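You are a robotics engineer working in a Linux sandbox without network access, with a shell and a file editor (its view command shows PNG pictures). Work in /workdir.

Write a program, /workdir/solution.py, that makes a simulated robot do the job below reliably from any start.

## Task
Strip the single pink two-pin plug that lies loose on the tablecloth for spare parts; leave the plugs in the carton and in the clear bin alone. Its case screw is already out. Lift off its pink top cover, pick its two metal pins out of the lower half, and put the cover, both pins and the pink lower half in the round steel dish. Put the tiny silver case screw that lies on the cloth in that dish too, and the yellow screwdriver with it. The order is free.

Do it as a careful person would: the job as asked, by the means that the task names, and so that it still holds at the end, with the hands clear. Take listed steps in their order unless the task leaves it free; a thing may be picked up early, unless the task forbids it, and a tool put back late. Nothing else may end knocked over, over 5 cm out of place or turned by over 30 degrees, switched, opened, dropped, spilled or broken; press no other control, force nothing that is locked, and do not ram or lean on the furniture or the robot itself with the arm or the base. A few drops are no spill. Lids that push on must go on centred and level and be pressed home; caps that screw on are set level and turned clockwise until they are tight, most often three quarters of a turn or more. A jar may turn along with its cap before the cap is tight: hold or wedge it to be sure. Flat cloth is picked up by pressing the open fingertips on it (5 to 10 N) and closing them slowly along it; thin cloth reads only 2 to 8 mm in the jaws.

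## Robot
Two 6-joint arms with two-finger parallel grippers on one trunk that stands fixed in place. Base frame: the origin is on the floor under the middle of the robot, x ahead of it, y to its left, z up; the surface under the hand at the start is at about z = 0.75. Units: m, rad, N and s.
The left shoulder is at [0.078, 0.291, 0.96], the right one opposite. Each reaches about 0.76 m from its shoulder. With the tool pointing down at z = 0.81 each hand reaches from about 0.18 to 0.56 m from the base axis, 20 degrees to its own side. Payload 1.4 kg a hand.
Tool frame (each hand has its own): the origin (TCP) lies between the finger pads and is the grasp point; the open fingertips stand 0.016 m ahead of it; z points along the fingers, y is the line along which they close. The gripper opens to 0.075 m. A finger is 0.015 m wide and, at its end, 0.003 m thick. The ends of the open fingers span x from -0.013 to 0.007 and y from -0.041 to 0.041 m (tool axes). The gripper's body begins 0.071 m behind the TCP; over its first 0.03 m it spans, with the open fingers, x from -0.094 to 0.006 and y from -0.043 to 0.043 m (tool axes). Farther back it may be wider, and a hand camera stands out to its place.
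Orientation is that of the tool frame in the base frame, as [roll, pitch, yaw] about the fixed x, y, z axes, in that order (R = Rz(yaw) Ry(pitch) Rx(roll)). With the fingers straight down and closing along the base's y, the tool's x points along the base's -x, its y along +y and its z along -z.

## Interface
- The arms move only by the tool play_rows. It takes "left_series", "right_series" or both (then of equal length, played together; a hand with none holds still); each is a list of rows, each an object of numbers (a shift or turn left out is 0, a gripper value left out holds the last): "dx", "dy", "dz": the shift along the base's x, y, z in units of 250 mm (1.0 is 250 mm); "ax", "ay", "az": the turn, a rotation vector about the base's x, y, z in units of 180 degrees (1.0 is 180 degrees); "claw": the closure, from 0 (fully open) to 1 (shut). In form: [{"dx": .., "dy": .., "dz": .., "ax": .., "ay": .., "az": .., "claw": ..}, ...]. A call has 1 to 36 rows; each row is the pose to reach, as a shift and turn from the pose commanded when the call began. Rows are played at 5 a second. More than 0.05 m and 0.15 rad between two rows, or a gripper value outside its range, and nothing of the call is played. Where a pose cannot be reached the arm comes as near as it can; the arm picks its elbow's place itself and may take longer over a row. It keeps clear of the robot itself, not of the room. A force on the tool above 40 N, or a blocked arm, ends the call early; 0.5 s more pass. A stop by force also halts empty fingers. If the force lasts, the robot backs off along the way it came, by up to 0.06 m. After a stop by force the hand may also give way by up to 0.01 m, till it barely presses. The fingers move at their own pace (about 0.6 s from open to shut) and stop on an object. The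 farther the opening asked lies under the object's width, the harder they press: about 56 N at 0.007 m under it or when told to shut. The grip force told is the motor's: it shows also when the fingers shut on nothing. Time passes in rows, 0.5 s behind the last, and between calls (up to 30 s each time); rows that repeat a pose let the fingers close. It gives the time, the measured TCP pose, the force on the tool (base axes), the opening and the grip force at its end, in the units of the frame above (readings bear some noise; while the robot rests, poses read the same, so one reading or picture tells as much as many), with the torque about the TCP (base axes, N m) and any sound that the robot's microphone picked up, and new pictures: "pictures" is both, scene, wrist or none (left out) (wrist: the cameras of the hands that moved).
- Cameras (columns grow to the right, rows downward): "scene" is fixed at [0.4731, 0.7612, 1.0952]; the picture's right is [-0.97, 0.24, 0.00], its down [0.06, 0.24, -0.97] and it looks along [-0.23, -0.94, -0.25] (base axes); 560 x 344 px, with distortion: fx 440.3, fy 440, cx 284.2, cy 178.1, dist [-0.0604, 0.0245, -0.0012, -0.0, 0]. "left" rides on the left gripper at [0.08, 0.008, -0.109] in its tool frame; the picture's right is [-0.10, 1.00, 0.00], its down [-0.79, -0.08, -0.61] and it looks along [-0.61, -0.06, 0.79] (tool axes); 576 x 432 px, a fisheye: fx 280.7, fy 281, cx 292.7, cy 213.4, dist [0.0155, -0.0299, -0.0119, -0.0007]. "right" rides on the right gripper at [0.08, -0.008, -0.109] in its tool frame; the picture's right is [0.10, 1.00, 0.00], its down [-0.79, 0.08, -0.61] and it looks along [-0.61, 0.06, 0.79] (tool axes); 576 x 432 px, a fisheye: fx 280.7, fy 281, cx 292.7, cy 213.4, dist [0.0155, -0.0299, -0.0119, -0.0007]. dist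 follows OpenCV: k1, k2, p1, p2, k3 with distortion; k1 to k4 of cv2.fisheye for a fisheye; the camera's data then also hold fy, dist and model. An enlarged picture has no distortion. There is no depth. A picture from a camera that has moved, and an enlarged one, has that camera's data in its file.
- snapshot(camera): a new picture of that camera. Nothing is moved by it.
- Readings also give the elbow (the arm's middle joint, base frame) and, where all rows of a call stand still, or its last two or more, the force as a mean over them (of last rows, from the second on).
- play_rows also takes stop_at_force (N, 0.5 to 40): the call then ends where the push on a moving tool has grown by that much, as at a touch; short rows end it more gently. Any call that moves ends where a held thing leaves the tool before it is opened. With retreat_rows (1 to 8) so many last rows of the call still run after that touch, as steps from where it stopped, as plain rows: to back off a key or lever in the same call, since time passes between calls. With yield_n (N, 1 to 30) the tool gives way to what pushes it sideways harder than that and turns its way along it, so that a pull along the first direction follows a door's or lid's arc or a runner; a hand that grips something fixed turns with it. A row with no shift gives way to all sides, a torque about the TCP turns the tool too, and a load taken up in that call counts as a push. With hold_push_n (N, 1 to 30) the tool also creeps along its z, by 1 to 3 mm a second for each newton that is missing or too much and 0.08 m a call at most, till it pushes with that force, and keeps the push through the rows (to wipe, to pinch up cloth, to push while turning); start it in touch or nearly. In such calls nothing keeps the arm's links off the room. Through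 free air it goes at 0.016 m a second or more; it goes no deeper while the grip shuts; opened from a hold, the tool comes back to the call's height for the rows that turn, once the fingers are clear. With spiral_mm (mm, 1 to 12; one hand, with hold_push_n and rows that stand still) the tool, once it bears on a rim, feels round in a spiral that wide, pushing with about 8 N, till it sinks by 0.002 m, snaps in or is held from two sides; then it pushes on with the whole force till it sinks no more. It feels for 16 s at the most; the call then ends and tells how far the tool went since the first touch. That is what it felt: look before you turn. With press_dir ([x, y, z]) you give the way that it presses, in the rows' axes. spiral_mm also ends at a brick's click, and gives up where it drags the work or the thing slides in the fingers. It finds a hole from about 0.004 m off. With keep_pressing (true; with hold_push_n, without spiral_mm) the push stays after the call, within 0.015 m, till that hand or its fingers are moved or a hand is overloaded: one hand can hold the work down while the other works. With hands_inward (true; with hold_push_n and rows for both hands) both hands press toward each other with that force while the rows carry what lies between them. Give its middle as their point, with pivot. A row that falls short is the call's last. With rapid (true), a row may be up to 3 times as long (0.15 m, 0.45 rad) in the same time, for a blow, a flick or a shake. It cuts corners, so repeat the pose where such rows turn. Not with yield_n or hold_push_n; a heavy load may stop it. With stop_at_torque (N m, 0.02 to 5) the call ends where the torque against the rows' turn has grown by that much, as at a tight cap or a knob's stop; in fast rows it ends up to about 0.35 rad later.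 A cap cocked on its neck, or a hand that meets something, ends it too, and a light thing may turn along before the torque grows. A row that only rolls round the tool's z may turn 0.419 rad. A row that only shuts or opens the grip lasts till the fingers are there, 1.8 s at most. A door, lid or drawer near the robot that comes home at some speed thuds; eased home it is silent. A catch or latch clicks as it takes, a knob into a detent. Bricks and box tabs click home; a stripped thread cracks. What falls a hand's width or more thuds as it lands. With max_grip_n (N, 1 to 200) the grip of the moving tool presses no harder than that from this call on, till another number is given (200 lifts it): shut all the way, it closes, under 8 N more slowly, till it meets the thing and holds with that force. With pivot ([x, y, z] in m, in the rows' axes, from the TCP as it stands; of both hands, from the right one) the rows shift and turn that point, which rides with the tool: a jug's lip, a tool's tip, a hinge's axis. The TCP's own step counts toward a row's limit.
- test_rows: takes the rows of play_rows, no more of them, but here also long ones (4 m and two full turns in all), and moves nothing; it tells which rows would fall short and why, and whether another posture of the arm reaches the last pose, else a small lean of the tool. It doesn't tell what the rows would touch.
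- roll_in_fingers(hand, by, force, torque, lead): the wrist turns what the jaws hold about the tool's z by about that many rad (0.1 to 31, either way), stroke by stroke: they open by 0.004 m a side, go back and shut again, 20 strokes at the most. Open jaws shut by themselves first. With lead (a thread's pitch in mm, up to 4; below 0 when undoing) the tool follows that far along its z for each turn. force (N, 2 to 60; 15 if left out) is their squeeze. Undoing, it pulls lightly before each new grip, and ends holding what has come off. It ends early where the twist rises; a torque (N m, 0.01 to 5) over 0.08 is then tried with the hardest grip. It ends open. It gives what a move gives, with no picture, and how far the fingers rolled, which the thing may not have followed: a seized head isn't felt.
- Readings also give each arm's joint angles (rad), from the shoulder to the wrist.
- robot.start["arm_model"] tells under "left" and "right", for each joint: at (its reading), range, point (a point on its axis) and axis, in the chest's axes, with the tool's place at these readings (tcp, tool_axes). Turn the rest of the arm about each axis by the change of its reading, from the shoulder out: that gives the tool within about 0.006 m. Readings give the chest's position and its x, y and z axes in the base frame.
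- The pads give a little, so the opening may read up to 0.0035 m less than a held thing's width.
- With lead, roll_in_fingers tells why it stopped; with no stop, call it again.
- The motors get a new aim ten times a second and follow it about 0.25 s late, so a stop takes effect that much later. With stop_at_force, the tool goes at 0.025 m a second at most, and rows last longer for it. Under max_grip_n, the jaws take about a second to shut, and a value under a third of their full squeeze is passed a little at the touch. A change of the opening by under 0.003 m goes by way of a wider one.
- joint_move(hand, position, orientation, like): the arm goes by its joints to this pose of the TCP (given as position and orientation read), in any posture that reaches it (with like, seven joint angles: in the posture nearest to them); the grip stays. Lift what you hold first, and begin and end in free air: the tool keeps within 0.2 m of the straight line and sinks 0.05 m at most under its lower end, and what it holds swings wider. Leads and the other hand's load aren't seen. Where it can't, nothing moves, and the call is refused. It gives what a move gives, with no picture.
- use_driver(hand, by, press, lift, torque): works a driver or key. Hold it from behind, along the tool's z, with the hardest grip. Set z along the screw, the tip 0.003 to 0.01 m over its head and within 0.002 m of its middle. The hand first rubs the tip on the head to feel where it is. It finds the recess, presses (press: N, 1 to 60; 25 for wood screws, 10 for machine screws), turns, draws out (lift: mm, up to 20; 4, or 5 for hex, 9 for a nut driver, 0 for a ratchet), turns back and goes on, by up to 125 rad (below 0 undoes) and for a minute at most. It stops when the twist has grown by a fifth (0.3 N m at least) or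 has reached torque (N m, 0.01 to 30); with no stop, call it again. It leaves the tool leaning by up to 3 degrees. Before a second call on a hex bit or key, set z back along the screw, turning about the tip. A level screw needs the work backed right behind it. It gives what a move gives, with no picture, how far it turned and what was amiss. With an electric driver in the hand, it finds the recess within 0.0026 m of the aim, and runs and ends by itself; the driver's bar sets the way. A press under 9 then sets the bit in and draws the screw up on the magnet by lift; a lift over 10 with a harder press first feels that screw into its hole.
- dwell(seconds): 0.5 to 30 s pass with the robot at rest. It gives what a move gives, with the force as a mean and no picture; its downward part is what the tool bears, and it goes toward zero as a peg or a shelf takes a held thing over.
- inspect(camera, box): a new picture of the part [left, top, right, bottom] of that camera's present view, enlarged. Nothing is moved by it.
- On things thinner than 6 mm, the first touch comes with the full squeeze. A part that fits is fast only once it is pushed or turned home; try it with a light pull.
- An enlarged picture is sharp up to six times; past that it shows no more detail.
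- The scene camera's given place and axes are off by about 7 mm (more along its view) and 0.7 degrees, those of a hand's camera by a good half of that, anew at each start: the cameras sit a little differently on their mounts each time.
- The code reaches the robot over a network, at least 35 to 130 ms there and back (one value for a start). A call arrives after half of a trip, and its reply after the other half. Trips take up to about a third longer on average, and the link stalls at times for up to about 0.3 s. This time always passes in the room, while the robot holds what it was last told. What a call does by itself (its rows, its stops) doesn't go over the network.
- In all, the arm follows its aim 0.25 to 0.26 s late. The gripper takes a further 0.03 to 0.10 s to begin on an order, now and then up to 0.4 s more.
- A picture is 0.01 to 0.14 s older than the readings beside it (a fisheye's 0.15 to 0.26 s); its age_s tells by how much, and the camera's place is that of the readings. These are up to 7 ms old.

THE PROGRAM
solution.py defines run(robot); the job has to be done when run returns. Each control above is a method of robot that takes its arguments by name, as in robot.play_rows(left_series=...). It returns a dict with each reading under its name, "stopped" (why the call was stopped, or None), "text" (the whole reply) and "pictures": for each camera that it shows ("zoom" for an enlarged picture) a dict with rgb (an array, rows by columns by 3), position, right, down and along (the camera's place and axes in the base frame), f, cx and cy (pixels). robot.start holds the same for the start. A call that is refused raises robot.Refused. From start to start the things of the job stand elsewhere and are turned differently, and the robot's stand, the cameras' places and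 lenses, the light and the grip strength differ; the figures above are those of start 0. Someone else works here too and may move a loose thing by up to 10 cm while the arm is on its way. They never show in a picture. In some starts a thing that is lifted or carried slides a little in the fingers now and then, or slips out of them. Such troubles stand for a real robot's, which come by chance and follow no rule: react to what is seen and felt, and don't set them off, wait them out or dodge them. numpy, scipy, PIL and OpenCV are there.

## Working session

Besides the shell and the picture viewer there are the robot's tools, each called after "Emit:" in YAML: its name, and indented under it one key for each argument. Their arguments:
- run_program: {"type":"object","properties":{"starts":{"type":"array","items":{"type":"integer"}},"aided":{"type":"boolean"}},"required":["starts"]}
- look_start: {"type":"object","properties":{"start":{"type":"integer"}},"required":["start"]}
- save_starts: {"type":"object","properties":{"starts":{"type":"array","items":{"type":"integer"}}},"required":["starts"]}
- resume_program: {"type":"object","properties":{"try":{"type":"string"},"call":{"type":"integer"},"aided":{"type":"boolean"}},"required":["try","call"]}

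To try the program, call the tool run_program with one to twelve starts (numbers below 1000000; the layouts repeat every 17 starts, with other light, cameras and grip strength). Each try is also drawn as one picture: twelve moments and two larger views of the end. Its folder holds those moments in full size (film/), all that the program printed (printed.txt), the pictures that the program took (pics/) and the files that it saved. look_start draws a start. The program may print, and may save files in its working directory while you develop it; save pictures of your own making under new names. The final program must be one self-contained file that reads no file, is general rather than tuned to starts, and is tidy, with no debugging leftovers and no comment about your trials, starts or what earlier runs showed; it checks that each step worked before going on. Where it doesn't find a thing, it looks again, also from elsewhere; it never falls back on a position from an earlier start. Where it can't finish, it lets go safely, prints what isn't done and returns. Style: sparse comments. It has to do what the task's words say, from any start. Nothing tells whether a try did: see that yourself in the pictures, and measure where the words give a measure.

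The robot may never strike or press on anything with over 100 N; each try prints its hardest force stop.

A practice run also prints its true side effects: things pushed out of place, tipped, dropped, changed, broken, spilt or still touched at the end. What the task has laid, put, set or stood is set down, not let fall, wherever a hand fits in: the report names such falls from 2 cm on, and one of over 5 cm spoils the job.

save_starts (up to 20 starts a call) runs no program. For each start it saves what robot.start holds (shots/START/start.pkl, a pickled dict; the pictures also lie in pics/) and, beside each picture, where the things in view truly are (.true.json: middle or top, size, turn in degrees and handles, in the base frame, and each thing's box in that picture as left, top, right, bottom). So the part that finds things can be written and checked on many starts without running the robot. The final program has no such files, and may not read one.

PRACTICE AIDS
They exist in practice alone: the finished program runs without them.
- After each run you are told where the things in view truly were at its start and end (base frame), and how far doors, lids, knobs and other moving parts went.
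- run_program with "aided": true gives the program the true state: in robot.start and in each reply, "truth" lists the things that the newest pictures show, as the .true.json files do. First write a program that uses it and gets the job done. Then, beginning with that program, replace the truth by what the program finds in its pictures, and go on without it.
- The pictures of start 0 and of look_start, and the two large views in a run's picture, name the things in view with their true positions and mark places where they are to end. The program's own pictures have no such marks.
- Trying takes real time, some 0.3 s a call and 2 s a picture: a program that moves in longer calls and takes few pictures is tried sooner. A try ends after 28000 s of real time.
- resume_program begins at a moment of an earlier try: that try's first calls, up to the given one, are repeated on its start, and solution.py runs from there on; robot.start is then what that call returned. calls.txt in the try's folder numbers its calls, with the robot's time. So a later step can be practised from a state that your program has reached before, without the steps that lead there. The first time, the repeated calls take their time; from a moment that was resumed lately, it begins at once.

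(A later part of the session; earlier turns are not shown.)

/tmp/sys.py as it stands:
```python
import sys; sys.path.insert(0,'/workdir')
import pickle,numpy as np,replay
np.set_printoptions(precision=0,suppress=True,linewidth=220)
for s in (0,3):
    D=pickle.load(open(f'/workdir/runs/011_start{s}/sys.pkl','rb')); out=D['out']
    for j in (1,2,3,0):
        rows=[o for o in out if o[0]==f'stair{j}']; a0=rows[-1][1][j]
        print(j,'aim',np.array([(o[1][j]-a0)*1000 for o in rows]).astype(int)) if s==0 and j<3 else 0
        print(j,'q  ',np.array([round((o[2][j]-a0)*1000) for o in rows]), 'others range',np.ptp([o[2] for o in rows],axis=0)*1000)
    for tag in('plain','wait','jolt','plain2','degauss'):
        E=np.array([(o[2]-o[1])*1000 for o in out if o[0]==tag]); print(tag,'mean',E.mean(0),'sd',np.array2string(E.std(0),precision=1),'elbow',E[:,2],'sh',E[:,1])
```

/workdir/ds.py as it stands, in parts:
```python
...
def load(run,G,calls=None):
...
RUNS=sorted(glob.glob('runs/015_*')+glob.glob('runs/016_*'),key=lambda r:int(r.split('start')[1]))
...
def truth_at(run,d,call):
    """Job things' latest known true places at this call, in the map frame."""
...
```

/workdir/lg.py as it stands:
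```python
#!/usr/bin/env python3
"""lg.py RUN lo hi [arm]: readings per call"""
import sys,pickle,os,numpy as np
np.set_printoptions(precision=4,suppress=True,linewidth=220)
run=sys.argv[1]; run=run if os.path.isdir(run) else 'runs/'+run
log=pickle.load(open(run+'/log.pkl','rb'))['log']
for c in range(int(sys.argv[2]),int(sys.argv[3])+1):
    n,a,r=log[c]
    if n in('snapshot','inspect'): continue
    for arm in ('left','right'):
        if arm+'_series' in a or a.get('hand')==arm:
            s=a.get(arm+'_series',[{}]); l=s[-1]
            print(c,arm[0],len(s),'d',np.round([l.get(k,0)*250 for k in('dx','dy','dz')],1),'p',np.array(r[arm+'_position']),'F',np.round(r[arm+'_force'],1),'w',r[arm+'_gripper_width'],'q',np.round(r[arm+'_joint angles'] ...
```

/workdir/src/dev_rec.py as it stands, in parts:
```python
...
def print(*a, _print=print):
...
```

View /tmp/m.png

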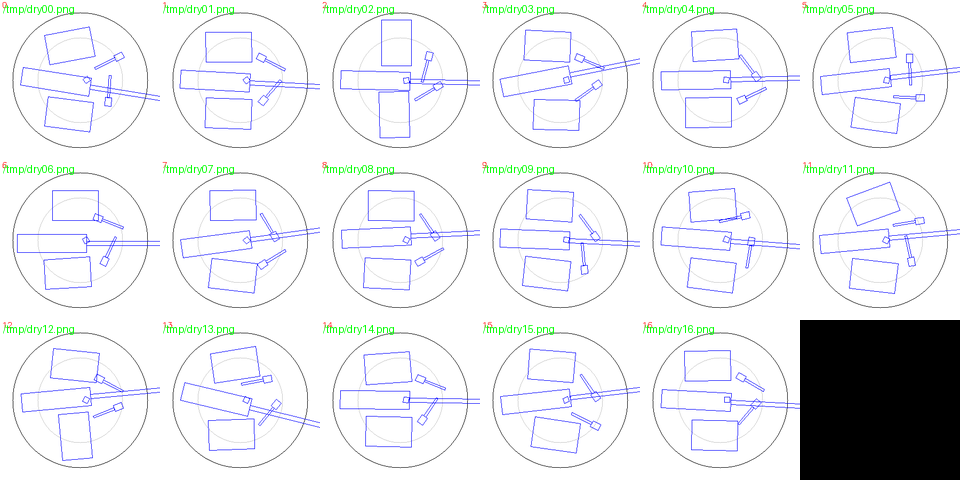

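Emit:
run_program:
  starts: [5117,20418,77641,123458,314166,499994,986008]

```text
start 5117: the program ran to its end; ended at 468 s after 274 calls; force stops 0; side effects: none; picture: runs/021_start5117/film.png
truly, at the start (base frame, m): plug cover middle [0.449, 0.014, 0.762], turned -90.0 degrees; parts dish top [0.418, -0.151, 0.764], turned -167.0 degrees; plug pin middle [0.564, -0.075, 0.754], turned 134.0 degrees; plug pin middle [0.52, 0.038, 0.754], turned -160.0 degrees; upper-row plug middle [0.449, 0.014, 0.754], turned -90.0 degrees; yellow screwdriver middle [0.398, 0.188, 0.759], turned -155.0 degrees; steel parts dish middle [0.418, -0.151, 0.771], turned -167.0 degrees; remote control middle [0.579, 0.42, 0.761], turned -92.0 degrees
truly, at the end (base frame, m): plug cover middle [0.432, -0.183, 0.768], turned -67.0 degrees; parts dish top [0.418, -0.151, 0.764], turned -167.0 degrees; plug pin middle [0.448, -0.15, 0.766], turned -178.0 degrees; plug pin middle [0.438, -0.13, 0.768], turned -138.0 degrees; upper-row plug middle [0.39, -0.13, 0.768], turned -55.0 degrees; case screw middle [0.423, -0.148, 0.771], turned 135.0 degrees; yellow screwdriver middle [0.427, -0.132, 0.785], turned 38.0 degrees; steel parts dish middle [0.418, -0.151, 0.771], turned -167.0 degrees; terminal screw middle [0.432, -0.122, 0.772], turned to 0.0 degrees (shut 720.0, open 0.0)
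truly, parts that move: terminal screw turns from 720 (shut) to 0 (open) degrees: 0 at the start, 0 to 0 on the way, 0 at the end; wide carton flap turns from 0 (shut) to 120 (open) degrees: 214 at the start, 214 to 214 on the way, 214 at the end; volume down key slides from 0 (shut) to 1 (open) mm: -0 at the start, -0 to -0 on the way, -0 at the end; volume up key slides from 0 (shut) to 1 (open) mm: -0 at the start, -0 to -0 on the way, -0 at the end; carton lock tab turns from 0 (shut) to 120 (open) degrees: 165 at the start, 165 to 165 on the way, 165 at the end; previous channel key slides from 0 (shut) to 1 (open) mm: -0 at the start, -0 to -0 on the way, -0 at the end; next channel key slides from 0 (shut) to 1 (open) mm: -0 at the start, -0 to -0 on the way, -0 at the end; terminal screw turns from 720 (shut) to 0 (open) degrees: 0 at the start, 0 to 0 on the way, 0 at the end
[c274] Everything is in the dish.

start 20418: the program ran to its end; ended at 437 s after 272 calls; force stops 0; side effects: none; picture: runs/021_start20418/film.png
truly, at the start (base frame, m): plug cover middle [0.461, 0.0, 0.762], turned -90.0 degrees; parts dish top [0.523, -0.185, 0.764], turned -12.0 degrees; plug pin middle [0.534, -0.07, 0.754], turned 111.0 degrees; plug pin middle [0.402, -0.088, 0.754], turned 168.0 degrees; upper-row plug middle [0.461, 0.0, 0.754], turned -90.0 degrees; yellow screwdriver middle [0.391, 0.17, 0.759], turned -91.0 degrees; steel parts dish middle [0.523, -0.185, 0.771], turned -12.0 degrees
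truly, at the end (base frame, m): plug cover middle [0.55, -0.206, 0.768], turned -56.0 degrees; parts dish top [0.523, -0.185, 0.764], turned -12.0 degrees; plug pin middle [0.489, -0.189, 0.768], turned 151.0 degrees; plug pin middle [0.506, -0.21, 0.768], turned 64.0 degrees; upper-row plug middle [0.516, -0.154, 0.768], turned -54.0 degrees; case screw middle [0.503, -0.195, 0.766], turned -74.0 degrees; yellow screwdriver middle [0.503, -0.189, 0.784], turned -153.0 degrees; terminal screw middle [0.515, -0.214, 0.772], turned to 0.0 degrees (shut 720.0, open 0.0); terminal screw middle [0.494, -0.18, 0.772], turned to 0.0 degrees (shut 720.0, open 0.0); steel parts dish middle [0.523, -0.185, 0.771], turned -12.0 degrees
truly, parts that move: terminal screw turns from 720 (shut) to 0 (open) degrees: 0 at the start, 0 to 0 on the way, 0 at the end; terminal screw turns from 720 (shut) to 0 (open) degrees: 0 at the start, 0 to 0 on the way, 0 at the end; terminal screw turns from 720 (shut) to 0 (open) degrees: 0 at the start, 0 to 0 on the way, 0 at the end; carton lock tab turns from 0 (shut) to 120 (open) degrees: 165 at the start, 165 to 165 on the way, 165 at the end; wide carton flap turns from 0 (shut) to 120 (open) degrees: 214 at the start, 214 to 214 on the way, 214 at the end; previous channel key slides from 0 (shut) to 1 (open) mm: -0 at the start, -0 to -0 on the way, -0 at the end; next channel key slides from 0 (shut) to 1 (open) mm: -0 at the start, -0 to -0 on the way, -0 at the end; volume down key slides from 0 (shut) to 1 (open) mm: -0 at the start, -0 to -0 on the way, -0 at the end
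[c272] Everything is in the dish.

start 77641: the program ran to its end; ended at 583 s after 349 calls; force stops 0; side effects: none; picture: runs/021_start77641/film.png
truly, at the start (base frame, m): plug cover middle [0.449, 0.122, 0.762], turned -90.0 degrees; parts dish top [0.411, -0.203, 0.764], turned -69.0 degrees; upper-row plug middle [0.449, 0.122, 0.754], turned -90.0 degrees; yellow screwdriver middle [0.358, 0.403, 0.759], turned 179.0 degrees; steel parts dish middle [0.411, -0.203, 0.771], turned -69.0 degrees
truly, at the end (base frame, m): plug cover middle [0.387, -0.177, 0.768], turned -147.0 degrees; parts dish top [0.411, -0.203, 0.764], turned -69.0 degrees; plug pin middle [0.436, -0.199, 0.768], turned 45.0 degrees; plug pin middle [0.427, -0.181, 0.768], turned 90.0 degrees; upper-row plug middle [0.426, -0.234, 0.768], turned -149.0 degrees; case screw middle [0.415, -0.199, 0.766], turned -165.0 degrees; yellow screwdriver middle [0.419, -0.185, 0.785], turned 41.0 degrees; steel parts dish middle [0.411, -0.203, 0.771], turned -69.0 degrees; terminal screw middle [0.443, -0.206, 0.772], turned to 0.0 degrees (shut 720.0, open 0.0); terminal screw middle [0.437, -0.181, 0.772], turned to -0.0 degrees (shut 720.0, open 0.0)
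truly, parts that move: terminal screw turns from 720 (shut) to 0 (open) degrees: 0 at the start, 0 to 0 on the way, 0 at the end; carton lock tab turns from 0 (shut) to 120 (open) degrees: 165 at the start, 165 to 165 on the way, 165 at the end; previous channel key slides from 0 (shut) to 1 (open) mm: -0 at the start, -0 to -0 on the way, -0 at the end; next channel key slides from 0 (shut) to 1 (open) mm: -0 at the start, -0 to -0 on the way, -0 at the end; wide carton flap turns from 0 (shut) to 120 (open) degrees: 214 at the start, 214 to 214 on the way, 214 at the end; narrow carton flap turns from 0 (shut) to 120 (open) degrees: 103 at the start, 103 to 103 on the way, 103 at the end; terminal screw turns from 720 (shut) to 0 (open) degrees: 0 at the start, 0 to 0 on the way, 0 at the end; terminal screw turns from 720 (shut) to 0 (open) degrees: 0 at the start, 0 to 0 on the way, 0 at the end
[c184] the pin is not where it was
[c349] Everything is in the dish.

start 123458: the program ran to its end; ended at 500 s after 323 calls; force stops 0; side effects: none; picture: runs/021_start123458/film.png
truly, at the start (base frame, m): plug cover middle [0.409, 0.0, 0.762], turned -90.0 degrees; parts dish top [0.372, -0.173, 0.764], turned -148.0 degrees; plug pin middle [0.436, 0.077, 0.754], turned 51.0 degrees; plug pin middle [0.482, -0.027, 0.754], turned 38.0 degrees; upper-row plug middle [0.409, 0.0, 0.754], turned -90.0 degrees; yellow screwdriver middle [0.45, 0.287, 0.759], turned 50.0 degrees; steel parts dish middle [0.372, -0.173, 0.771], turned -148.0 degrees
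truly, at the end (base frame, m): plug cover middle [0.341, -0.19, 0.768], turned -137.0 degrees; parts dish top [0.372, -0.173, 0.764], turned -148.0 degrees; plug pin middle [0.404, -0.182, 0.766], turned 113.0 degrees; plug pin middle [0.384, -0.202, 0.768], turned 113.0 degrees; upper-row plug middle [0.38, -0.142, 0.768], turned -129.0 degrees; case screw middle [0.38, -0.186, 0.766], turned -166.0 degrees; yellow screwdriver middle [0.383, -0.179, 0.784], turned -42.0 degrees; steel parts dish middle [0.372, -0.173, 0.771], turned -148.0 degrees; terminal screw middle [0.397, -0.174, 0.767], turned to 0.0 degrees (shut 720.0, open 0.0); remote control middle [0.629, 0.47, 0.761], turned -92.0 degrees
truly, parts that move: terminal screw turns from 720 (shut) to 0 (open) degrees: 0 at the start, 0 to 0 on the way, 0 at the end; terminal screw turns from 720 (shut) to 0 (open) degrees: 0 at the start, 0 to 0 on the way, 0 at the end; terminal screw turns from 720 (shut) to 0 (open) degrees: 0 at the start, 0 to 0 on the way, 0 at the end; previous channel key slides from 0 (shut) to 1 (open) mm: -0 at the start, -0 to -0 on the way, -0 at the end; next channel key slides from 0 (shut) to 1 (open) mm: -0 at the start, -0 to -0 on the way, -0 at the end; volume down key slides from 0 (shut) to 1 (open) mm: -0 at the start, -0 to -0 on the way, -0 at the end; volume up key slides from 0 (shut) to 1 (open) mm: -0 at the start, -0 to -0 on the way, -0 at the end; carton lock tab turns from 0 (shut) to 120 (open) degrees: 165 at the start, 165 to 165 on the way, 165 at the end
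[c234] the fingers do not get to the shell
[c323] Everything is in the dish.

start 314166: the program ran to its end; ended at 476 s after 291 calls; force stops 0; side effects: none; picture: runs/021_start314166/film.png
truly, at the start (base frame, m): plug cover middle [0.499, -0.043, 0.762], turned -90.0 degrees; parts dish top [0.386, -0.281, 0.764], turned 53.0 degrees; plug pin middle [0.527, -0.118, 0.754], turned 29.0 degrees; plug pin middle [0.451, 0.008, 0.754], turned -89.0 degrees; upper-row plug middle [0.499, -0.043, 0.754], turned -90.0 degrees; yellow screwdriver middle [0.488, 0.219, 0.759], turned 55.0 degrees; steel parts dish middle [0.386, -0.281, 0.771], turned 53.0 degrees
truly, at the end (base frame, m): plug cover middle [0.356, -0.278, 0.768], turned -43.0 degrees; parts dish top [0.386, -0.281, 0.764], turned 53.0 degrees; plug pin middle [0.4, -0.253, 0.768], turned -112.0 degrees; plug pin middle [0.418, -0.273, 0.768], turned -25.0 degrees; upper-row plug middle [0.4, -0.313, 0.768], turned -49.0 degrees; case screw middle [0.393, -0.278, 0.771], turned -2.0 degrees; yellow screwdriver middle [0.389, -0.289, 0.786], turned -35.0 degrees; steel parts dish middle [0.386, -0.281, 0.771], turned 53.0 degrees; terminal screw middle [0.414, -0.282, 0.772], turned to 0.0 degrees (shut 720.0, open 0.0); terminal screw middle [0.391, -0.249, 0.772], turned to 0.1 degrees (shut 720.0, open 0.0)
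truly, parts that move: terminal screw turns from 720 (shut) to 0 (open) degrees: 0 at the start, 0 to 0 on the way, 0 at the end; carton lock tab turns from 0 (shut) to 120 (open) degrees: 165 at the start, 165 to 165 on the way, 165 at the end; wide carton flap turns from 0 (shut) to 120 (open) degrees: 214 at the start, 214 to 214 on the way, 214 at the end; narrow carton flap turns from 0 (shut) to 120 (open) degrees: 103 at the start, 103 to 103 on the way, 103 at the end; terminal screw turns from 720 (shut) to 0 (open) degrees: 0 at the start, 0 to 0 on the way, 0 at the end; terminal screw turns from 720 (shut) to 0 (open) degrees: 0 at the start, 0 to 0 on the way, 0 at the end; previous channel key slides from 0 (shut) to 1 (open) mm: -0 at the start, -0 to -0 on the way, -0 at the end; next channel key slides from 0 (shut) to 1 (open) mm: -0 at the start, -0 to -0 on the way, -0 at the end
[c291] Everything is in the dish.

start 499994: the program ran to its end; ended at 626 s after 364 calls; force stops 0; side effects: none; picture: runs/021_start499994/film.png
truly, at the start (base frame, m): plug cover middle [0.38, 0.254, 0.762], turned -45.0 degrees; parts dish top [0.452, 0.014, 0.764], turned -27.0 degrees; plug pin middle [0.463, 0.389, 0.754], turned 66.0 degrees; plug pin middle [0.379, 0.341, 0.754], turned -174.0 degrees; upper-row plug middle [0.38, 0.254, 0.754], turned -45.0 degrees; yellow screwdriver middle [0.282, 0.442, 0.759], turned -100.0 degrees; steel parts dish middle [0.452, 0.014, 0.771], turned -27.0 degrees; previous channel key middle [0.124, 0.701, 0.772], slid to -0.0 (shut 0.0, open 0.001); next channel key middle [0.133, 0.709, 0.772], slid to -0.0 (shut 0.0, open 0.001); remote control middle [0.111, 0.706, 0.761],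 turned -46.0 degrees; wide carton flap middle [0.388, 0.744, 0.841], turned to 214.0 degrees (shut 0.0, open 120.0); volume down key middle [0.106, 0.719, 0.772], slid to -0.0 (shut 0.0, open 0.001); volume up key middle [0.115, 0.728, 0.772], slid to -0.0 (shut 0.0, open 0.001); carton lock tab middle [0.496, 0.667, 0.803], turned to 165.0 degrees (shut 0.0, open 120.0)
truly, at the end (base frame, m): plug cover middle [0.421, 0.034, 0.768], turned 165.0 degrees; parts dish top [0.452, 0.014, 0.764], turned -27.0 degrees; plug pin middle [0.486, 0.025, 0.768], turned -18.0 degrees; plug pin middle [0.464, 0.037, 0.768], turned 105.0 degrees; upper-row plug middle [0.464, -0.017, 0.768], turned -44.0 degrees; case screw middle [0.447, 0.007, 0.766], turned 146.0 degrees; yellow screwdriver middle [0.462, 0.031, 0.784], turned 42.0 degrees; hex nut middle [0.377, 0.257, 0.751], turned -46.0 degrees; remote control middle [0.111, 0.706, 0.761], turned -46.0 degrees; test lamp lead middle [0.122, 0.744, 0.634]
truly, parts that move: previous channel key slides from 0 (shut) to 1 (open) mm: -0 at the start, -0 to -0 on the way, -0 at the end; next channel key slides from 0 (shut) to 1 (open) mm: -0 at the start, -0 to -0 on the way, -0 at the end; wide carton flap turns from 0 (shut) to 120 (open) degrees: 214 at the start, 214 to 214 on the way, 214 at the end; volume down key slides from 0 (shut) to 1 (open) mm: -0 at the start, -0 to -0 on the way, -0 at the end; volume up key slides from 0 (shut) to 1 (open) mm: -0 at the start, -0 to -0 on the way, -0 at the end; carton lock tab turns from 0 (shut) to 120 (open) degrees: 165 at the start, 165 to 165 on the way, 165 at the end; terminal screw turns from 720 (shut) to 0 (open) degrees: 0 at the start, 0 to 0 on the way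, 0 at the end; red wire root turns from -90 (shut) to 90 (open) degrees: -0 at the start, -0 to -0 on the way, -0 at the end
[c86] the screw is not to be seen in the dish
[c364] Everything is in the dish.

start 986008: the program ran to its end; ended at 496 s after 304 calls; force stops 0; side effects: none; picture: runs/021_start986008/film.png
truly, at the start (base frame, m): plug cover middle [0.355, 0.285, 0.762], turned -45.0 degrees; parts dish top [0.434, 0.028, 0.764], turned 148.0 degrees; plug pin middle [0.427, 0.27, 0.754], turned -98.0 degrees; plug pin middle [0.245, 0.299, 0.754], turned 38.0 degrees; upper-row plug middle [0.355, 0.285, 0.754], turned -45.0 degrees; yellow screwdriver middle [0.365, 0.476, 0.759], turned 69.0 degrees; steel parts dish middle [0.434, 0.028, 0.771], turned 148.0 degrees; stripped lead end middle [0.538, 0.461, 0.753], turned -30.0 degrees
truly, at the end (base frame, m): plug cover middle [0.448, 0.06, 0.768], turned -124.0 degrees; parts dish top [0.434, 0.028, 0.764], turned 148.0 degrees; plug pin middle [0.445, -0.003, 0.768], turned -95.0 degrees; plug pin middle [0.459, 0.021, 0.768], turned 147.0 degrees; upper-row plug middle [0.404, 0.013, 0.768], turned -131.0 degrees; case screw middle [0.436, 0.018, 0.766], turned 165.0 degrees; yellow screwdriver middle [0.445, 0.023, 0.784], turned -44.0 degrees; remote control middle [0.147, 0.742, 0.761], turned -47.0 degrees; wide carton flap middle [0.424, 0.78, 0.841], turned to 214.0 degrees (shut 0.0, open 120.0); carton lock tab middle [0.532, 0.702, 0.803], turned to 165.0 degrees (shut 0.0, open 120.0); new pink plug middle [0.467, 0.779, 0.803], turned -13.0 degrees; new pink plug middle [0.495, 0.773, 0.803], turned -13.0 degrees
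truly, parts that move: terminal screw turns from 720 (shut) to 0 (open) degrees: 0 at the start, 0 to 0 on the way, -0 at the end; red wire root turns from -90 (shut) to 90 (open) degrees: -0 at the start, -0 to -0 on the way, -0 at the end; red wire turns from -90 (shut) to 90 (open) degrees: -0 at the start, -0 to -0 on the way, -0 at the end; white wire root turns from -90 (shut) to 90 (open) degrees: 0 at the start, 0 to 0 on the way, 0 at the end; white wire turns from -90 (shut) to 90 (open) degrees: -0 at the start, -0 to -0 on the way, -0 at the end; carton lock tab turns from 0 (shut) to 120 (open) degrees: 165 at the start, 165 to 165 on the way, 165 at the end; narrow carton flap turns from 0 (shut) to 120 (open) degrees: 103 at the start, 103 to 103 on the way, 103 at the end; wide carton flap turns from 0 (shut) to 120 (open) degrees: 214 at the start, 214 to 214 on the way, 214 at the end
[c71] the arm fell short
[c304] Everything is in the dish.
```

```bash
cd /workdir; python3 - <<'EOF'
import pickle,glob
from ds import *
for r in RUNS[:9]:
    d=pickle.load(open(r+'/log.pkl','rb')); T=truth_at(r,d,0)
    print(int(r.split('start')[1])%17,[(t['name'][:6],np.round(t['centre'][:2],3).tolist()) for t in T if t['name'] in('plug cover','yellow screwdriver')])
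EOF
grep -v "small?\|look \(left\|right\) True\|dish 0\|settl" runs/021_start77641/debug.txt | sed -n '7,75p' | cut -c1-150
```

```text
0 [('plug c', [0.449, 0.014]), ('yellow', [0.398, 0.188])]
1 [('plug c', [0.461, 0.0]), ('yellow', [0.391, 0.17])]
2 [('plug c', [0.449, 0.122]), ('yellow', [0.358, 0.403])]
3 [('plug c', [0.429, 0.0]), ('yellow', [0.366, 0.145])]
4 [('plug c', [0.409, 0.0]), ('yellow', [0.45, 0.287])]
5 [('plug c', [0.449, 0.032]), ('yellow', [0.361, 0.229])]
6 [('plug c', [0.499, -0.043]), ('yellow', [0.488, 0.219])]
7 [('plug c', [0.38, 0.254]), ('yellow', [0.282, 0.441])]
8 [('plug c', [0.355, 0.285]), ('yellow', [0.365, 0.476])]
[c31 p19] look over [0.39  0.405 0.75 ] left [0.38  0.395 0.83 ] [18. -6. -0.]
[c36 p21] shaft 0.56
[c36 p21] noted screwdriver [0.394 0.4   0.75 ] 179 1.0
[c36 p21] look over [0.45 0.12 0.75] left [0.436 0.12  0.83 ] [-25.  -6.   0.]
[c40 p23] shell? 0.49 0.38 [0.444 0.119 0.75 ] [0.447 0.119 0.75 ]
[c40 p23] noted plug [0.444 0.119 0.75 ] 360 0.49
[c40 p23] look over [0.451 0.069 0.75 ] left [0.45  0.062 0.83 ] [-31.  -0.   0.]
[c45 p26] noted pin [ 0.544 -0.002  0.75 ] 215 0.46
[c47 p28] noted pin [0.51  0.156 0.75 ] 181 0.56
[c53 p34] look over [0.392 0.16  0.75 ] left [0.378 0.16  0.83 ] [-23.  -6.   0.]
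[c61 p40] look over [0.535 0.09  0.75 ] left [0.478 0.108 0.83 ] [-24.  -0.   0.]
[c67 p44] noted pin [0.652 0.042 0.75 ] 104 0.37
[c70 p47] look over [0.428 0.205 0.75 ] left [0.414 0.202 0.83 ] [-14.  -6.   0.]
[c76 p51] look over [0.488 0.262 0.75 ] left [0.475 0.258 0.83 ] [-5. -6.  0.]
[c85 p58] look over [0.603 0.123 0.75 ] left [0.569 0.128 0.83 ] [-18.  17.  -0.]
[c92 p63] look over [ 0.504 -0.048  0.75 ] right [ 0.452 -0.067  0.83 ] [30. -0.  0.]
[c98 p66] noted pin [0.542 0.001 0.75 ] 221 0.62
[c99 p67] look over [0.599 0.033 0.75 ] left [0.61 0.05 0.83] [-58.  25.  15.]
[c105 p70] look over [0.27  0.204 0.75 ] left [0.255 0.204 0.83 ] [-25.  -6.  -0.]
[c110 p73] noted upright screw [0.252 0.232 0.75 ] -3 0.71
[c110 p73] grip plan screwdriver [1.9, inf] left [0.394 0.4   0.753] [-1. 17.  0.] 0.033
[c110 p73] release plan (6.6, array([-0.02 , -0.009,  0.776]), array([-153.,    7.,   22.]), 'fall', 7.7)
[c110 p73] grip plan upright screw [3.8, 1.9] right [0.251 0.233 0.758] [-36. -17.   6.] 0.021
[c116 p75] noted upright screw [0.252 0.232 0.75 ] -5 0.69
[c116 p75] seen upright screw [-0.055 -0.025  0.   ] -2
[c116 p75] grip plan upright screw [3.6, 1.5] right [0.251 0.233 0.758] [-38. -17.   6.] 0.021
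[c130 p76] closed 4.5 off [ 0.652  0.418 -0.11 ] [2.4  4.04 0.17]
[c132 p76] lifted 4.5
[c132 p76] release plan (0.0, array([0.003, 0.004, 0.772]), array([ 14., -17.,   6.]), 'fall', 0.0)
[c140 p77] letting go 4.5 [-1.5 -0.5  1.3]
[c146 p79] lies there 26
[c147 p79] grip plan pin [3.0, 0.9] right [0.542 0.001 0.753] [41. 23.  0.] 0.022
[c151 p81] noted pin [0.541 0.001 0.75 ] 221 0.66
[c151 p81] seen pin [-0.274 -0.162  0.   ] 0
[c151 p81] grip plan pin [3.0, 0.9] right [0.542 0.001 0.753] [41. 23.  0.] 0.022
[c161 p82] closed 5.4 off [ 0.203 -1.25   1.221] [-3.16 -2.18  0.17]
[c163 p82] lifted 5.4
[c163 p82] release plan (0.1, array([0.027, 0.023, 0.769]), array([-0., 23.,  0.]), 'fall', 0.0)
[c172 p83] letting go 5.4 [-1.4 -0.5  0.4]
[c178 p85] lies there 84
[c179 p85] grip plan pin [4.8, inf] left [0.65  0.044 0.757] [-62.  40.  11.] 0.022
[c184 p87] PRINT the pin is not where it was
[c184 p87] look over [0.636 0.084 0.75 ] left [0.679 0.116 0.83 ] [-83.  18.  30.]
[c189 p90] look over [0.602 0.013 0.75 ] left [0.649 0.039 0.83 ] [-90.  18.  30.]
[c193 p92] look over [ 0.609 -0.036  0.75 ] right [ 0.65 -0.06  0.83] [ 88.  18. -30.]
[c199 p95] look over [0.542 0.114 0.75 ] left [0.485 0.129 0.83 ] [-21.  -0.   0.]
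[c205 p98] noted pin [0.51  0.156 0.75 ] 181 0.66
[c205 p98] grip plan pin [1.7, 3.5] left [0.51  0.156 0.753] [ 1. 23. -0.] 0.022
[c209 p100] noted pin [0.51  0.156 0.75 ] 181 0.68
[c209 p100] seen pin [ 0.059 -0.005  0.   ] 0
[c209 p100] grip plan pin [1.7, 3.5] left [0.51  0.156 0.753] [ 1. 23. -0.] 0.022
[c221 p101] closed 5.3 off [ 1.437 -0.569  2.022] [-0.49 -0.06  0.25]
[c223 p101] lifted 5.3
[c223 p101] release plan (2.9, array([ 0.034, -0.007,  0.776]), array([-45.,  38.,  -3.]), 'fall', 6.0)
[c233 p102] letting go 5.3 [-2.   3.  -0.8]
[c239 p104] lies there 103
[c240 p104] grip plan plug [1.7, 1.9] left [0.45  0.119 0.764] [-0. 23.  0.] 0.044
[c244 p106] shell? 0.49 0.42 [0.444 0.119 0.75 ] [0.451 0.118 0.75 ]
[c244 p106] noted plug [0.444 0.119 0.75 ] 360 0.49
[c244 p106] seen plug [-0.13   0.063  0.   ] 0
[c244 p106] grip plan plug [1.7, 1.9] left [0.45  0.119 0.764] [-0. 23.  0.] 0.044
[c255 p107] closed 27.4 off [-0.126 -0.723  0.547] [ 0.92 -0.72 -0.09]
[c257 p107] lifted 27.4
[c259 p108] stands out 663 1.808695652173913
[c259 p108] release plan (3.0, array([-0.02 ,  0.02 ,  0.772]), array([-56.,  26.,  -1.]), 'fall', 1.0)
[c270 p109] letting go 27.4 [ 2.5 -1.4 -0.1]
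[c276 p111] lies there 283
[c277 p111] grip plan shell [1.7, 1.9] left [0.45  0.119 0.754] [-0. 23.  0.] 0.044
[c281 p113] shell? 0.28 0.54 [0.438 0.118 0.75 ] [0.444 0.117 0.75 ]
```

```bash
cd /workdir; grep "c6[5-7] \|c18[2-4] " runs/021_start77641/debug.txt | cut -c1-150; python3 pv.py 021_start77641 4 380 64-67 182-184; cp /tmp/pv.png /tmp/a.png; grep -v "small?\|look \(left\|right\) True\|dish 0" runs/021_start123458/debug.txt | grep "c2[0-4][0-9] " | cut -c1-150 | tail -18; python3 lg.py 021_start123458 222 235 | cut -c1-170
```

```text
[c67 p44] small? [('pin', 0.37), ('flat pin', 0.25)] [0.652 0.042 0.75 ]
[c67 p44] noted pin [0.652 0.042 0.75 ] 104 0.37
[c183 p86] look left True [0.971 0.838 0.22 ]
[c183 p86] dish 0.08 [ 0.501 -0.11 ]
[c184 p87] PRINT the pin is not where it was
[c184 p87] look over [0.636 0.084 0.75 ] left [0.679 0.116 0.83 ] [-83.  18.  30.]
[64, 65, 66, 67, 183, 184]
[c203 p62] settling [1.54  2.36  9.014] [-1.46  -2.192 -7.126]
[c233 p62] settled 29 [-0.102 -0.417  2.384] [ 0.214 -0.641 -5.042] [-3.3 -3.4  1.3]
[c234 p62] PRINT the fingers do not get to the shell
[c236 p62] regained [-0.699  0.399  1.4  ]
[c236 p62] look over [0.405 0.    0.75 ] right [0.418 0.024 0.83 ] [41.  6.  0.]
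[c240 p64] shell? 0.4 0.51 [ 0.402 -0.008  0.75 ] [ 0.405 -0.006  0.75 ]
[c240 p64] noted shell [ 0.405 -0.006  0.75 ] 359 0.51
[c240 p64] grip plan shell [1.0, 0.1] right [ 0.411 -0.006  0.752] [-1. -0.  0.] 0.044
[c244 p66] shell? 0.35 0.54 [ 0.401 -0.007  0.75 ] [ 0.405 -0.006  0.75 ]
[c244 p66] noted shell [ 0.405 -0.006  0.75 ] 360 0.54
[c244 p66] seen shell [ 0.335 -0.27   0.   ] 0
[c244 p66] grip plan shell [1.0, 0.1] right [ 0.411 -0.006  0.752] [-0. -0.  0.] 0.044
[c249 p67] settling [3.136 1.786 8.448] [-2.958 -1.687 -6.545]
222 r 2 d [-0.7 -0.6 -0.4] p [0.4126 0.0039 0.7683] F [4.5 3.  1.7] w 0.0437 q  
223 r 2 d [-0.1 -0.2  0.9] p [0.4129 0.0035 0.7684] F [5.1 3.4 1.6] w 0.0437 q  
224 r 2 d [-0.3  0.   0.9] p [0.4126 0.0038 0.7684] F [5.8 3.8 2.2] w 0.0437 q  
225 r 2 d [-0.1 -0.2  0.9] p [0.4128 0.0035 0.7685] F [5.5 4.  0.8] w 0.0437 q  
226 r 2 d [-0.2 -0.   0.8] p [0.4125 0.0036 0.7686] F [5.4 4.5 0.6] w 0.0437 q  
227 r 2 d [-0.1 -0.1  0.8] p [0.4125 0.0035 0.7687] F [4.5 3.9 0.2] w 0.0437 q  
228 r 2 d [-0.1 -0.   0.7] p [0.4122 0.0034 0.7687] F [ 3.5  2.8 -0.2] w 0.044 q  
229 r 2 d [0.1 0.1 0.7] p [0.4111 0.0031 0.7689] F [3.7 2.8 0.4] w 0.044 q  
230 r 2 d [0.8 0.2 0.6] p [0.4096 0.0017 0.7691] F [-1.9 -1.2 -0.8] w 0.044 q  
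231 r 2 d [1.8 1.1 0.4] p [0.4108 0.0027 0.7714] F [-4.2 -2.6 -0.6] w 0.044 q  
232 r 2 d [ 1.   0.5 -1. ] p [0.4124 0.0034 0.7734] F [-4.6 -3.8  0.5] w 0.044 q  
233 r 2 d [ 0.   0.1 -2.1] p [0.4124 0.0031 0.7722] F [-3.3 -3.4  1.3] w 0.044 q  
234 r 2 d [-0.2  0.6  5. ] p [0.4125 0.0038 0.773 ] F [1.  0.9 0.1] w 0.044 q  
235 r 7 d [ 0.6  0.2 74. ] p [0.4097 0.0016 0.8375] F [-4.5 -2.5 -2.6] w 0.044 q  
```

View /tmp/a.png

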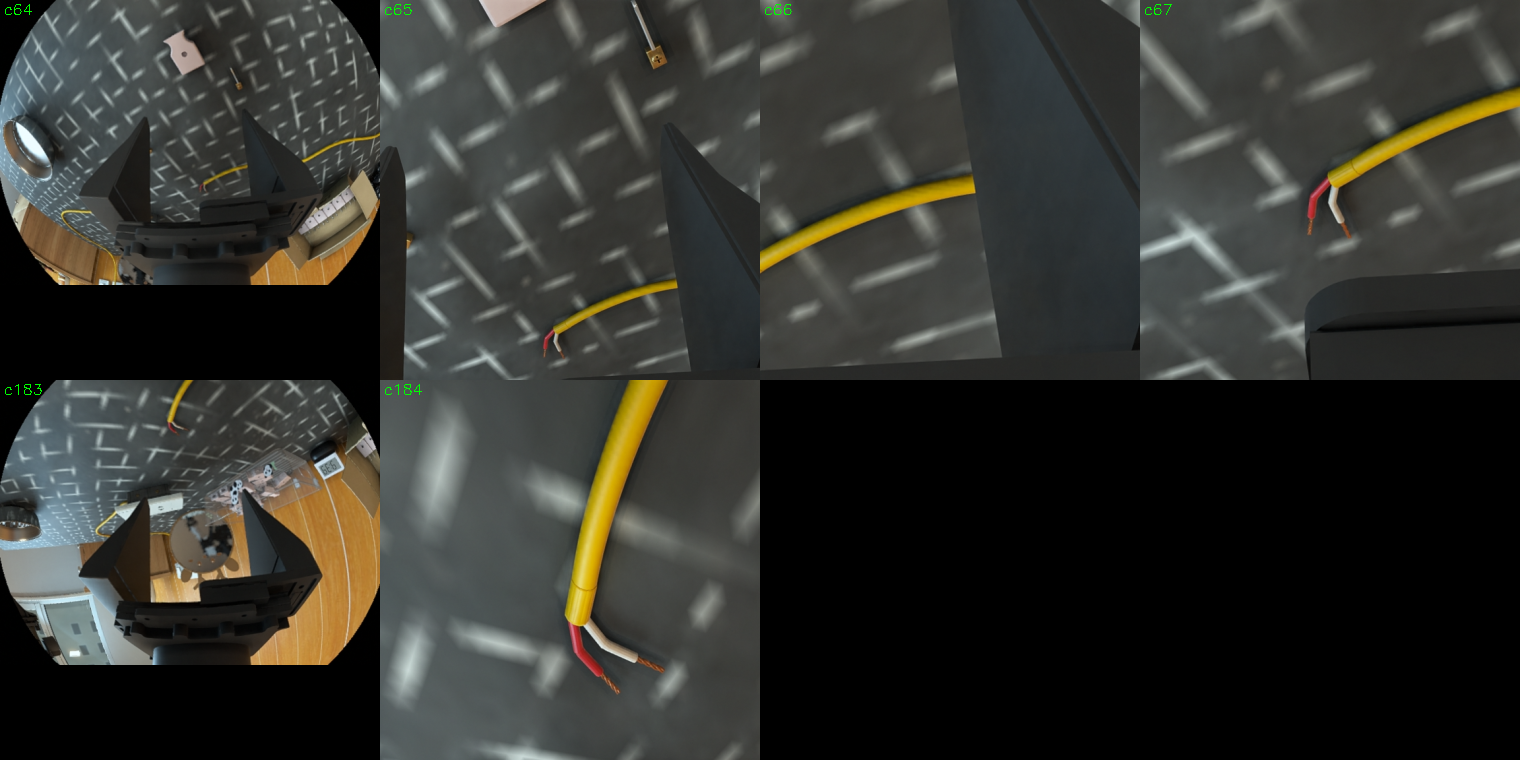

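```bash
cd /workdir; grep -v "small?\|look \(left\|right\) True\|dish 0\|settl" runs/021_start499994/debug.txt | awk '{c=substr($1,3)+0; if (c>=60 && c<=175) print}' | cut -c1-130 | head -34; echo; grep -v "small?\|look \(left\|right\) True\|dish 0\|settl" runs/021_start986008/debug.txt | awk '{c=substr($1,3)+0; if (c>=50 && c<=80) print}' | cut -c1-150; python3 - <<'EOF'
import pickle
log=pickle.load(open('/workdir/runs/021_start986008/log.pkl','rb'))['log']
for c in (69,70,71): print(c,log[c][0],log[c][2]['text'][:200].replace('\n',' | '))
EOF
python3 lg.py 021_start986008 66 73 q | cut -c1-190; python3 pv.py 021_start499994 3 400 76-86; cat e5.py | head -30; ls -la /tmp/small.pkl
```

```text
[c68 p36] closed 4.6 off [ 0.403 -0.813 -0.013] [-0.03  0.15 -0.06]
[c70 p36] lifted 4.6
[c70 p36] release plan (0.3, array([0.005, 0.003, 0.77 ]), array([-46.,   9.,   0.]), 'fall', 0.3)
[c80 p37] letting go 4.6 [-8.4  5.  -0.4]
[c86 p39] lies there 9
[c86 p39] PRINT the screw is not to be seen in the dish
[c87 p39] look over [0.534 0.069 0.75 ] left [0.512 0.068 0.83 ] [-26.  11.   0.]
[c92 p42] look over [ 0.572 -0.005  0.75 ] right [ 0.565 -0.034  0.83 ] [ 61.  20. -11.]
[c97 p44] look over [ 0.496 -0.109  0.75 ] right [ 0.463 -0.111  0.83 ] [24. -0.  0.]
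[c107 p52] look over [0.361 0.038 0.75 ] right [0.353 0.045 0.83 ] [48. -0.  0.]
[c115 p58] look over [0.579 0.043 0.75 ] left [0.576 0.064 0.83 ] [-57.  20.  11.]
[c121 p60] look over [ 0.33  -0.064  0.75 ] right [ 0.294 -0.081  0.898] [41. -6.  0.]
[c136 p72] look over [0.446 0.159 0.75 ] left [0.449 0.146 0.83 ] [-20.  -0.   0.]
[c142 p75] look over [ 0.534 -0.141  0.75 ] right [ 0.516 -0.136  0.83 ] [19.  6. -0.]
[c147 p77] look over [0.328 0.142 0.75 ] left [0.316 0.137 0.83 ] [-30.  -6.   0.]
[c152 p79] look over [0.535 0.202 0.75 ] left [0.526 0.192 0.83 ] [-12.   6.   0.]
[c157 p81] look over [ 0.603 -0.164  0.75 ] right [ 0.547 -0.167  0.83 ] [14. 11. -0.]
[c162 p83] look over [ 0.648 -0.125  0.75 ] right [ 0.68  -0.163  0.83 ] [ 79.  18. -30.]
[c166 p85] look over [0.639 0.16  0.75 ] left [0.662 0.2   0.83 ] [-74.  15.  25.]

[c52 p35] look over [0.391 0.239 0.75 ] left [0.385 0.233 0.83 ] [-10.  -6.   0.]
[c64 p45] look over [0.421 0.3   0.75 ] left [0.416 0.292 0.83 ] [ 0. -6.  0.]
[c70 p49] look over [0.196 0.284 0.75 ] left [0.175 0.278 0.83 ] [ -7. -11.   0.]
[c71 p49] PRINT the arm fell short
[c72 p49] regained [ 0.    -0.3    0.001]
[c72 p49] look over [0.327 0.319 0.75 ] left [0.322 0.311 0.83 ] [ 4. -6.  0.]
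[c79 p54] noted pin [0.244 0.292 0.75 ] 129 0.47
69 inspect 0.89 times; it has an f, cx and cy of its own
70 inspect 1.77 times; it has an f, cx and cy of its own
71 play_rows t: 111.5 | left_position: [0.2047, 0.2741, 0.8452] | left_orientation: [-3.135, -0.175, 3.029] | left_force: [3.6, -0.6, 0.5] | left_wrist_torque: [0.0, 0.06, -0.02] | left_gripper_width: 0.0748 | left_grip_force
71 l 12 d [-241.   -12.3    0.4] p [0.2047 0.2741 0.8452] F [ 3.6 -0.6  0.5] w 0.0748 q [0.15 0.03 2.41 0.87 1.56 0.04] 
72 l 1 d [0 0 0] p [0.2047 0.2744 0.8452] F [ 0.4 -0.2 -0.8] w 0.0748 q [0.15 0.04 2.41 0.87 1.56 0.04] 
73 l 8 d [125.8  35.2   0.2] p [0.3322 0.3084 0.8462] F [-3.9 -1.1 -0.8] w 0.0748 q [-0.04  0.36  1.96  0.89  1.56  0.03] 
[85, 86]
from ds import *
import sys, multiprocessing as mp
G=code(); S=small_set(G)
def dist(t,p): return np.linalg.norm((t.points()-p)[:,:2],axis=1).min()
def one(k):
    if S[k][1] and len(sys.argv)>1: return []
    r,is_tile,m,v,things=S[k]; out=[]
    small=[t for t in things if t.kind in('pin','screw')]
    sc=np.clip(v.per_metre(m),2500,6000); a=v.from_above(m,0.1 if is_tile else 0.04,sc)
    if not a.clear.any(): return out
    def good(p,mg): 
        c=np.reshape(p,(-1,3)).mean(0)
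        return a.sees(p,3).all() and v.sees(p,mg).all() and angle(v,c)<(43 if is_tile else 55) and v.per_metre(c)>(2000 if is_tile else 3000) and c[0]>0.19
    def pic(p,s):
        im=crop(a,p,0.022,150); cv2.putText(im,f'{r} c{v.call} {s}',(3,12),0,0.35,(0,255,0),1); return im
    if is_tile:
        spots=[G['points_of'](a,s[0],0.755).mean(0) for s in G['sharp_spots'](a)]
        for t in small:
            if good(t.points(),20):
                ok=any(dist(t,p)<0.005 for p in spots); out.append(('T '+t.kind+(' ok' if ok else ' miss'),0,None if ok else pic(t.p,'T miss')))
        for p in spots:
            if good(p,5) and all(dist(t,p)>0.005 for t in small): out.append(('T false',0,pic(p,'T false')))
    else:
        found=G['find_small'](a)
        for t in small:
            if good(t.points(),12):
                mm=[f for f in found if np.linalg.norm(f.p-t.p)<0.005 and f.kind==t.kind]
                if not mm: out.append(('miss '+t.kind,0,pic(t.p,'miss '+str([(f.shape[:2],round(f.score,2)) for f in found]))))
                else:
                    f=mm[0]; dy=np.degrees(G['wrap'](f.yaw-t.yaw))
-rw-r--r-- 1 agent agent 1182709084 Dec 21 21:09 /tmp/small.pkl
```

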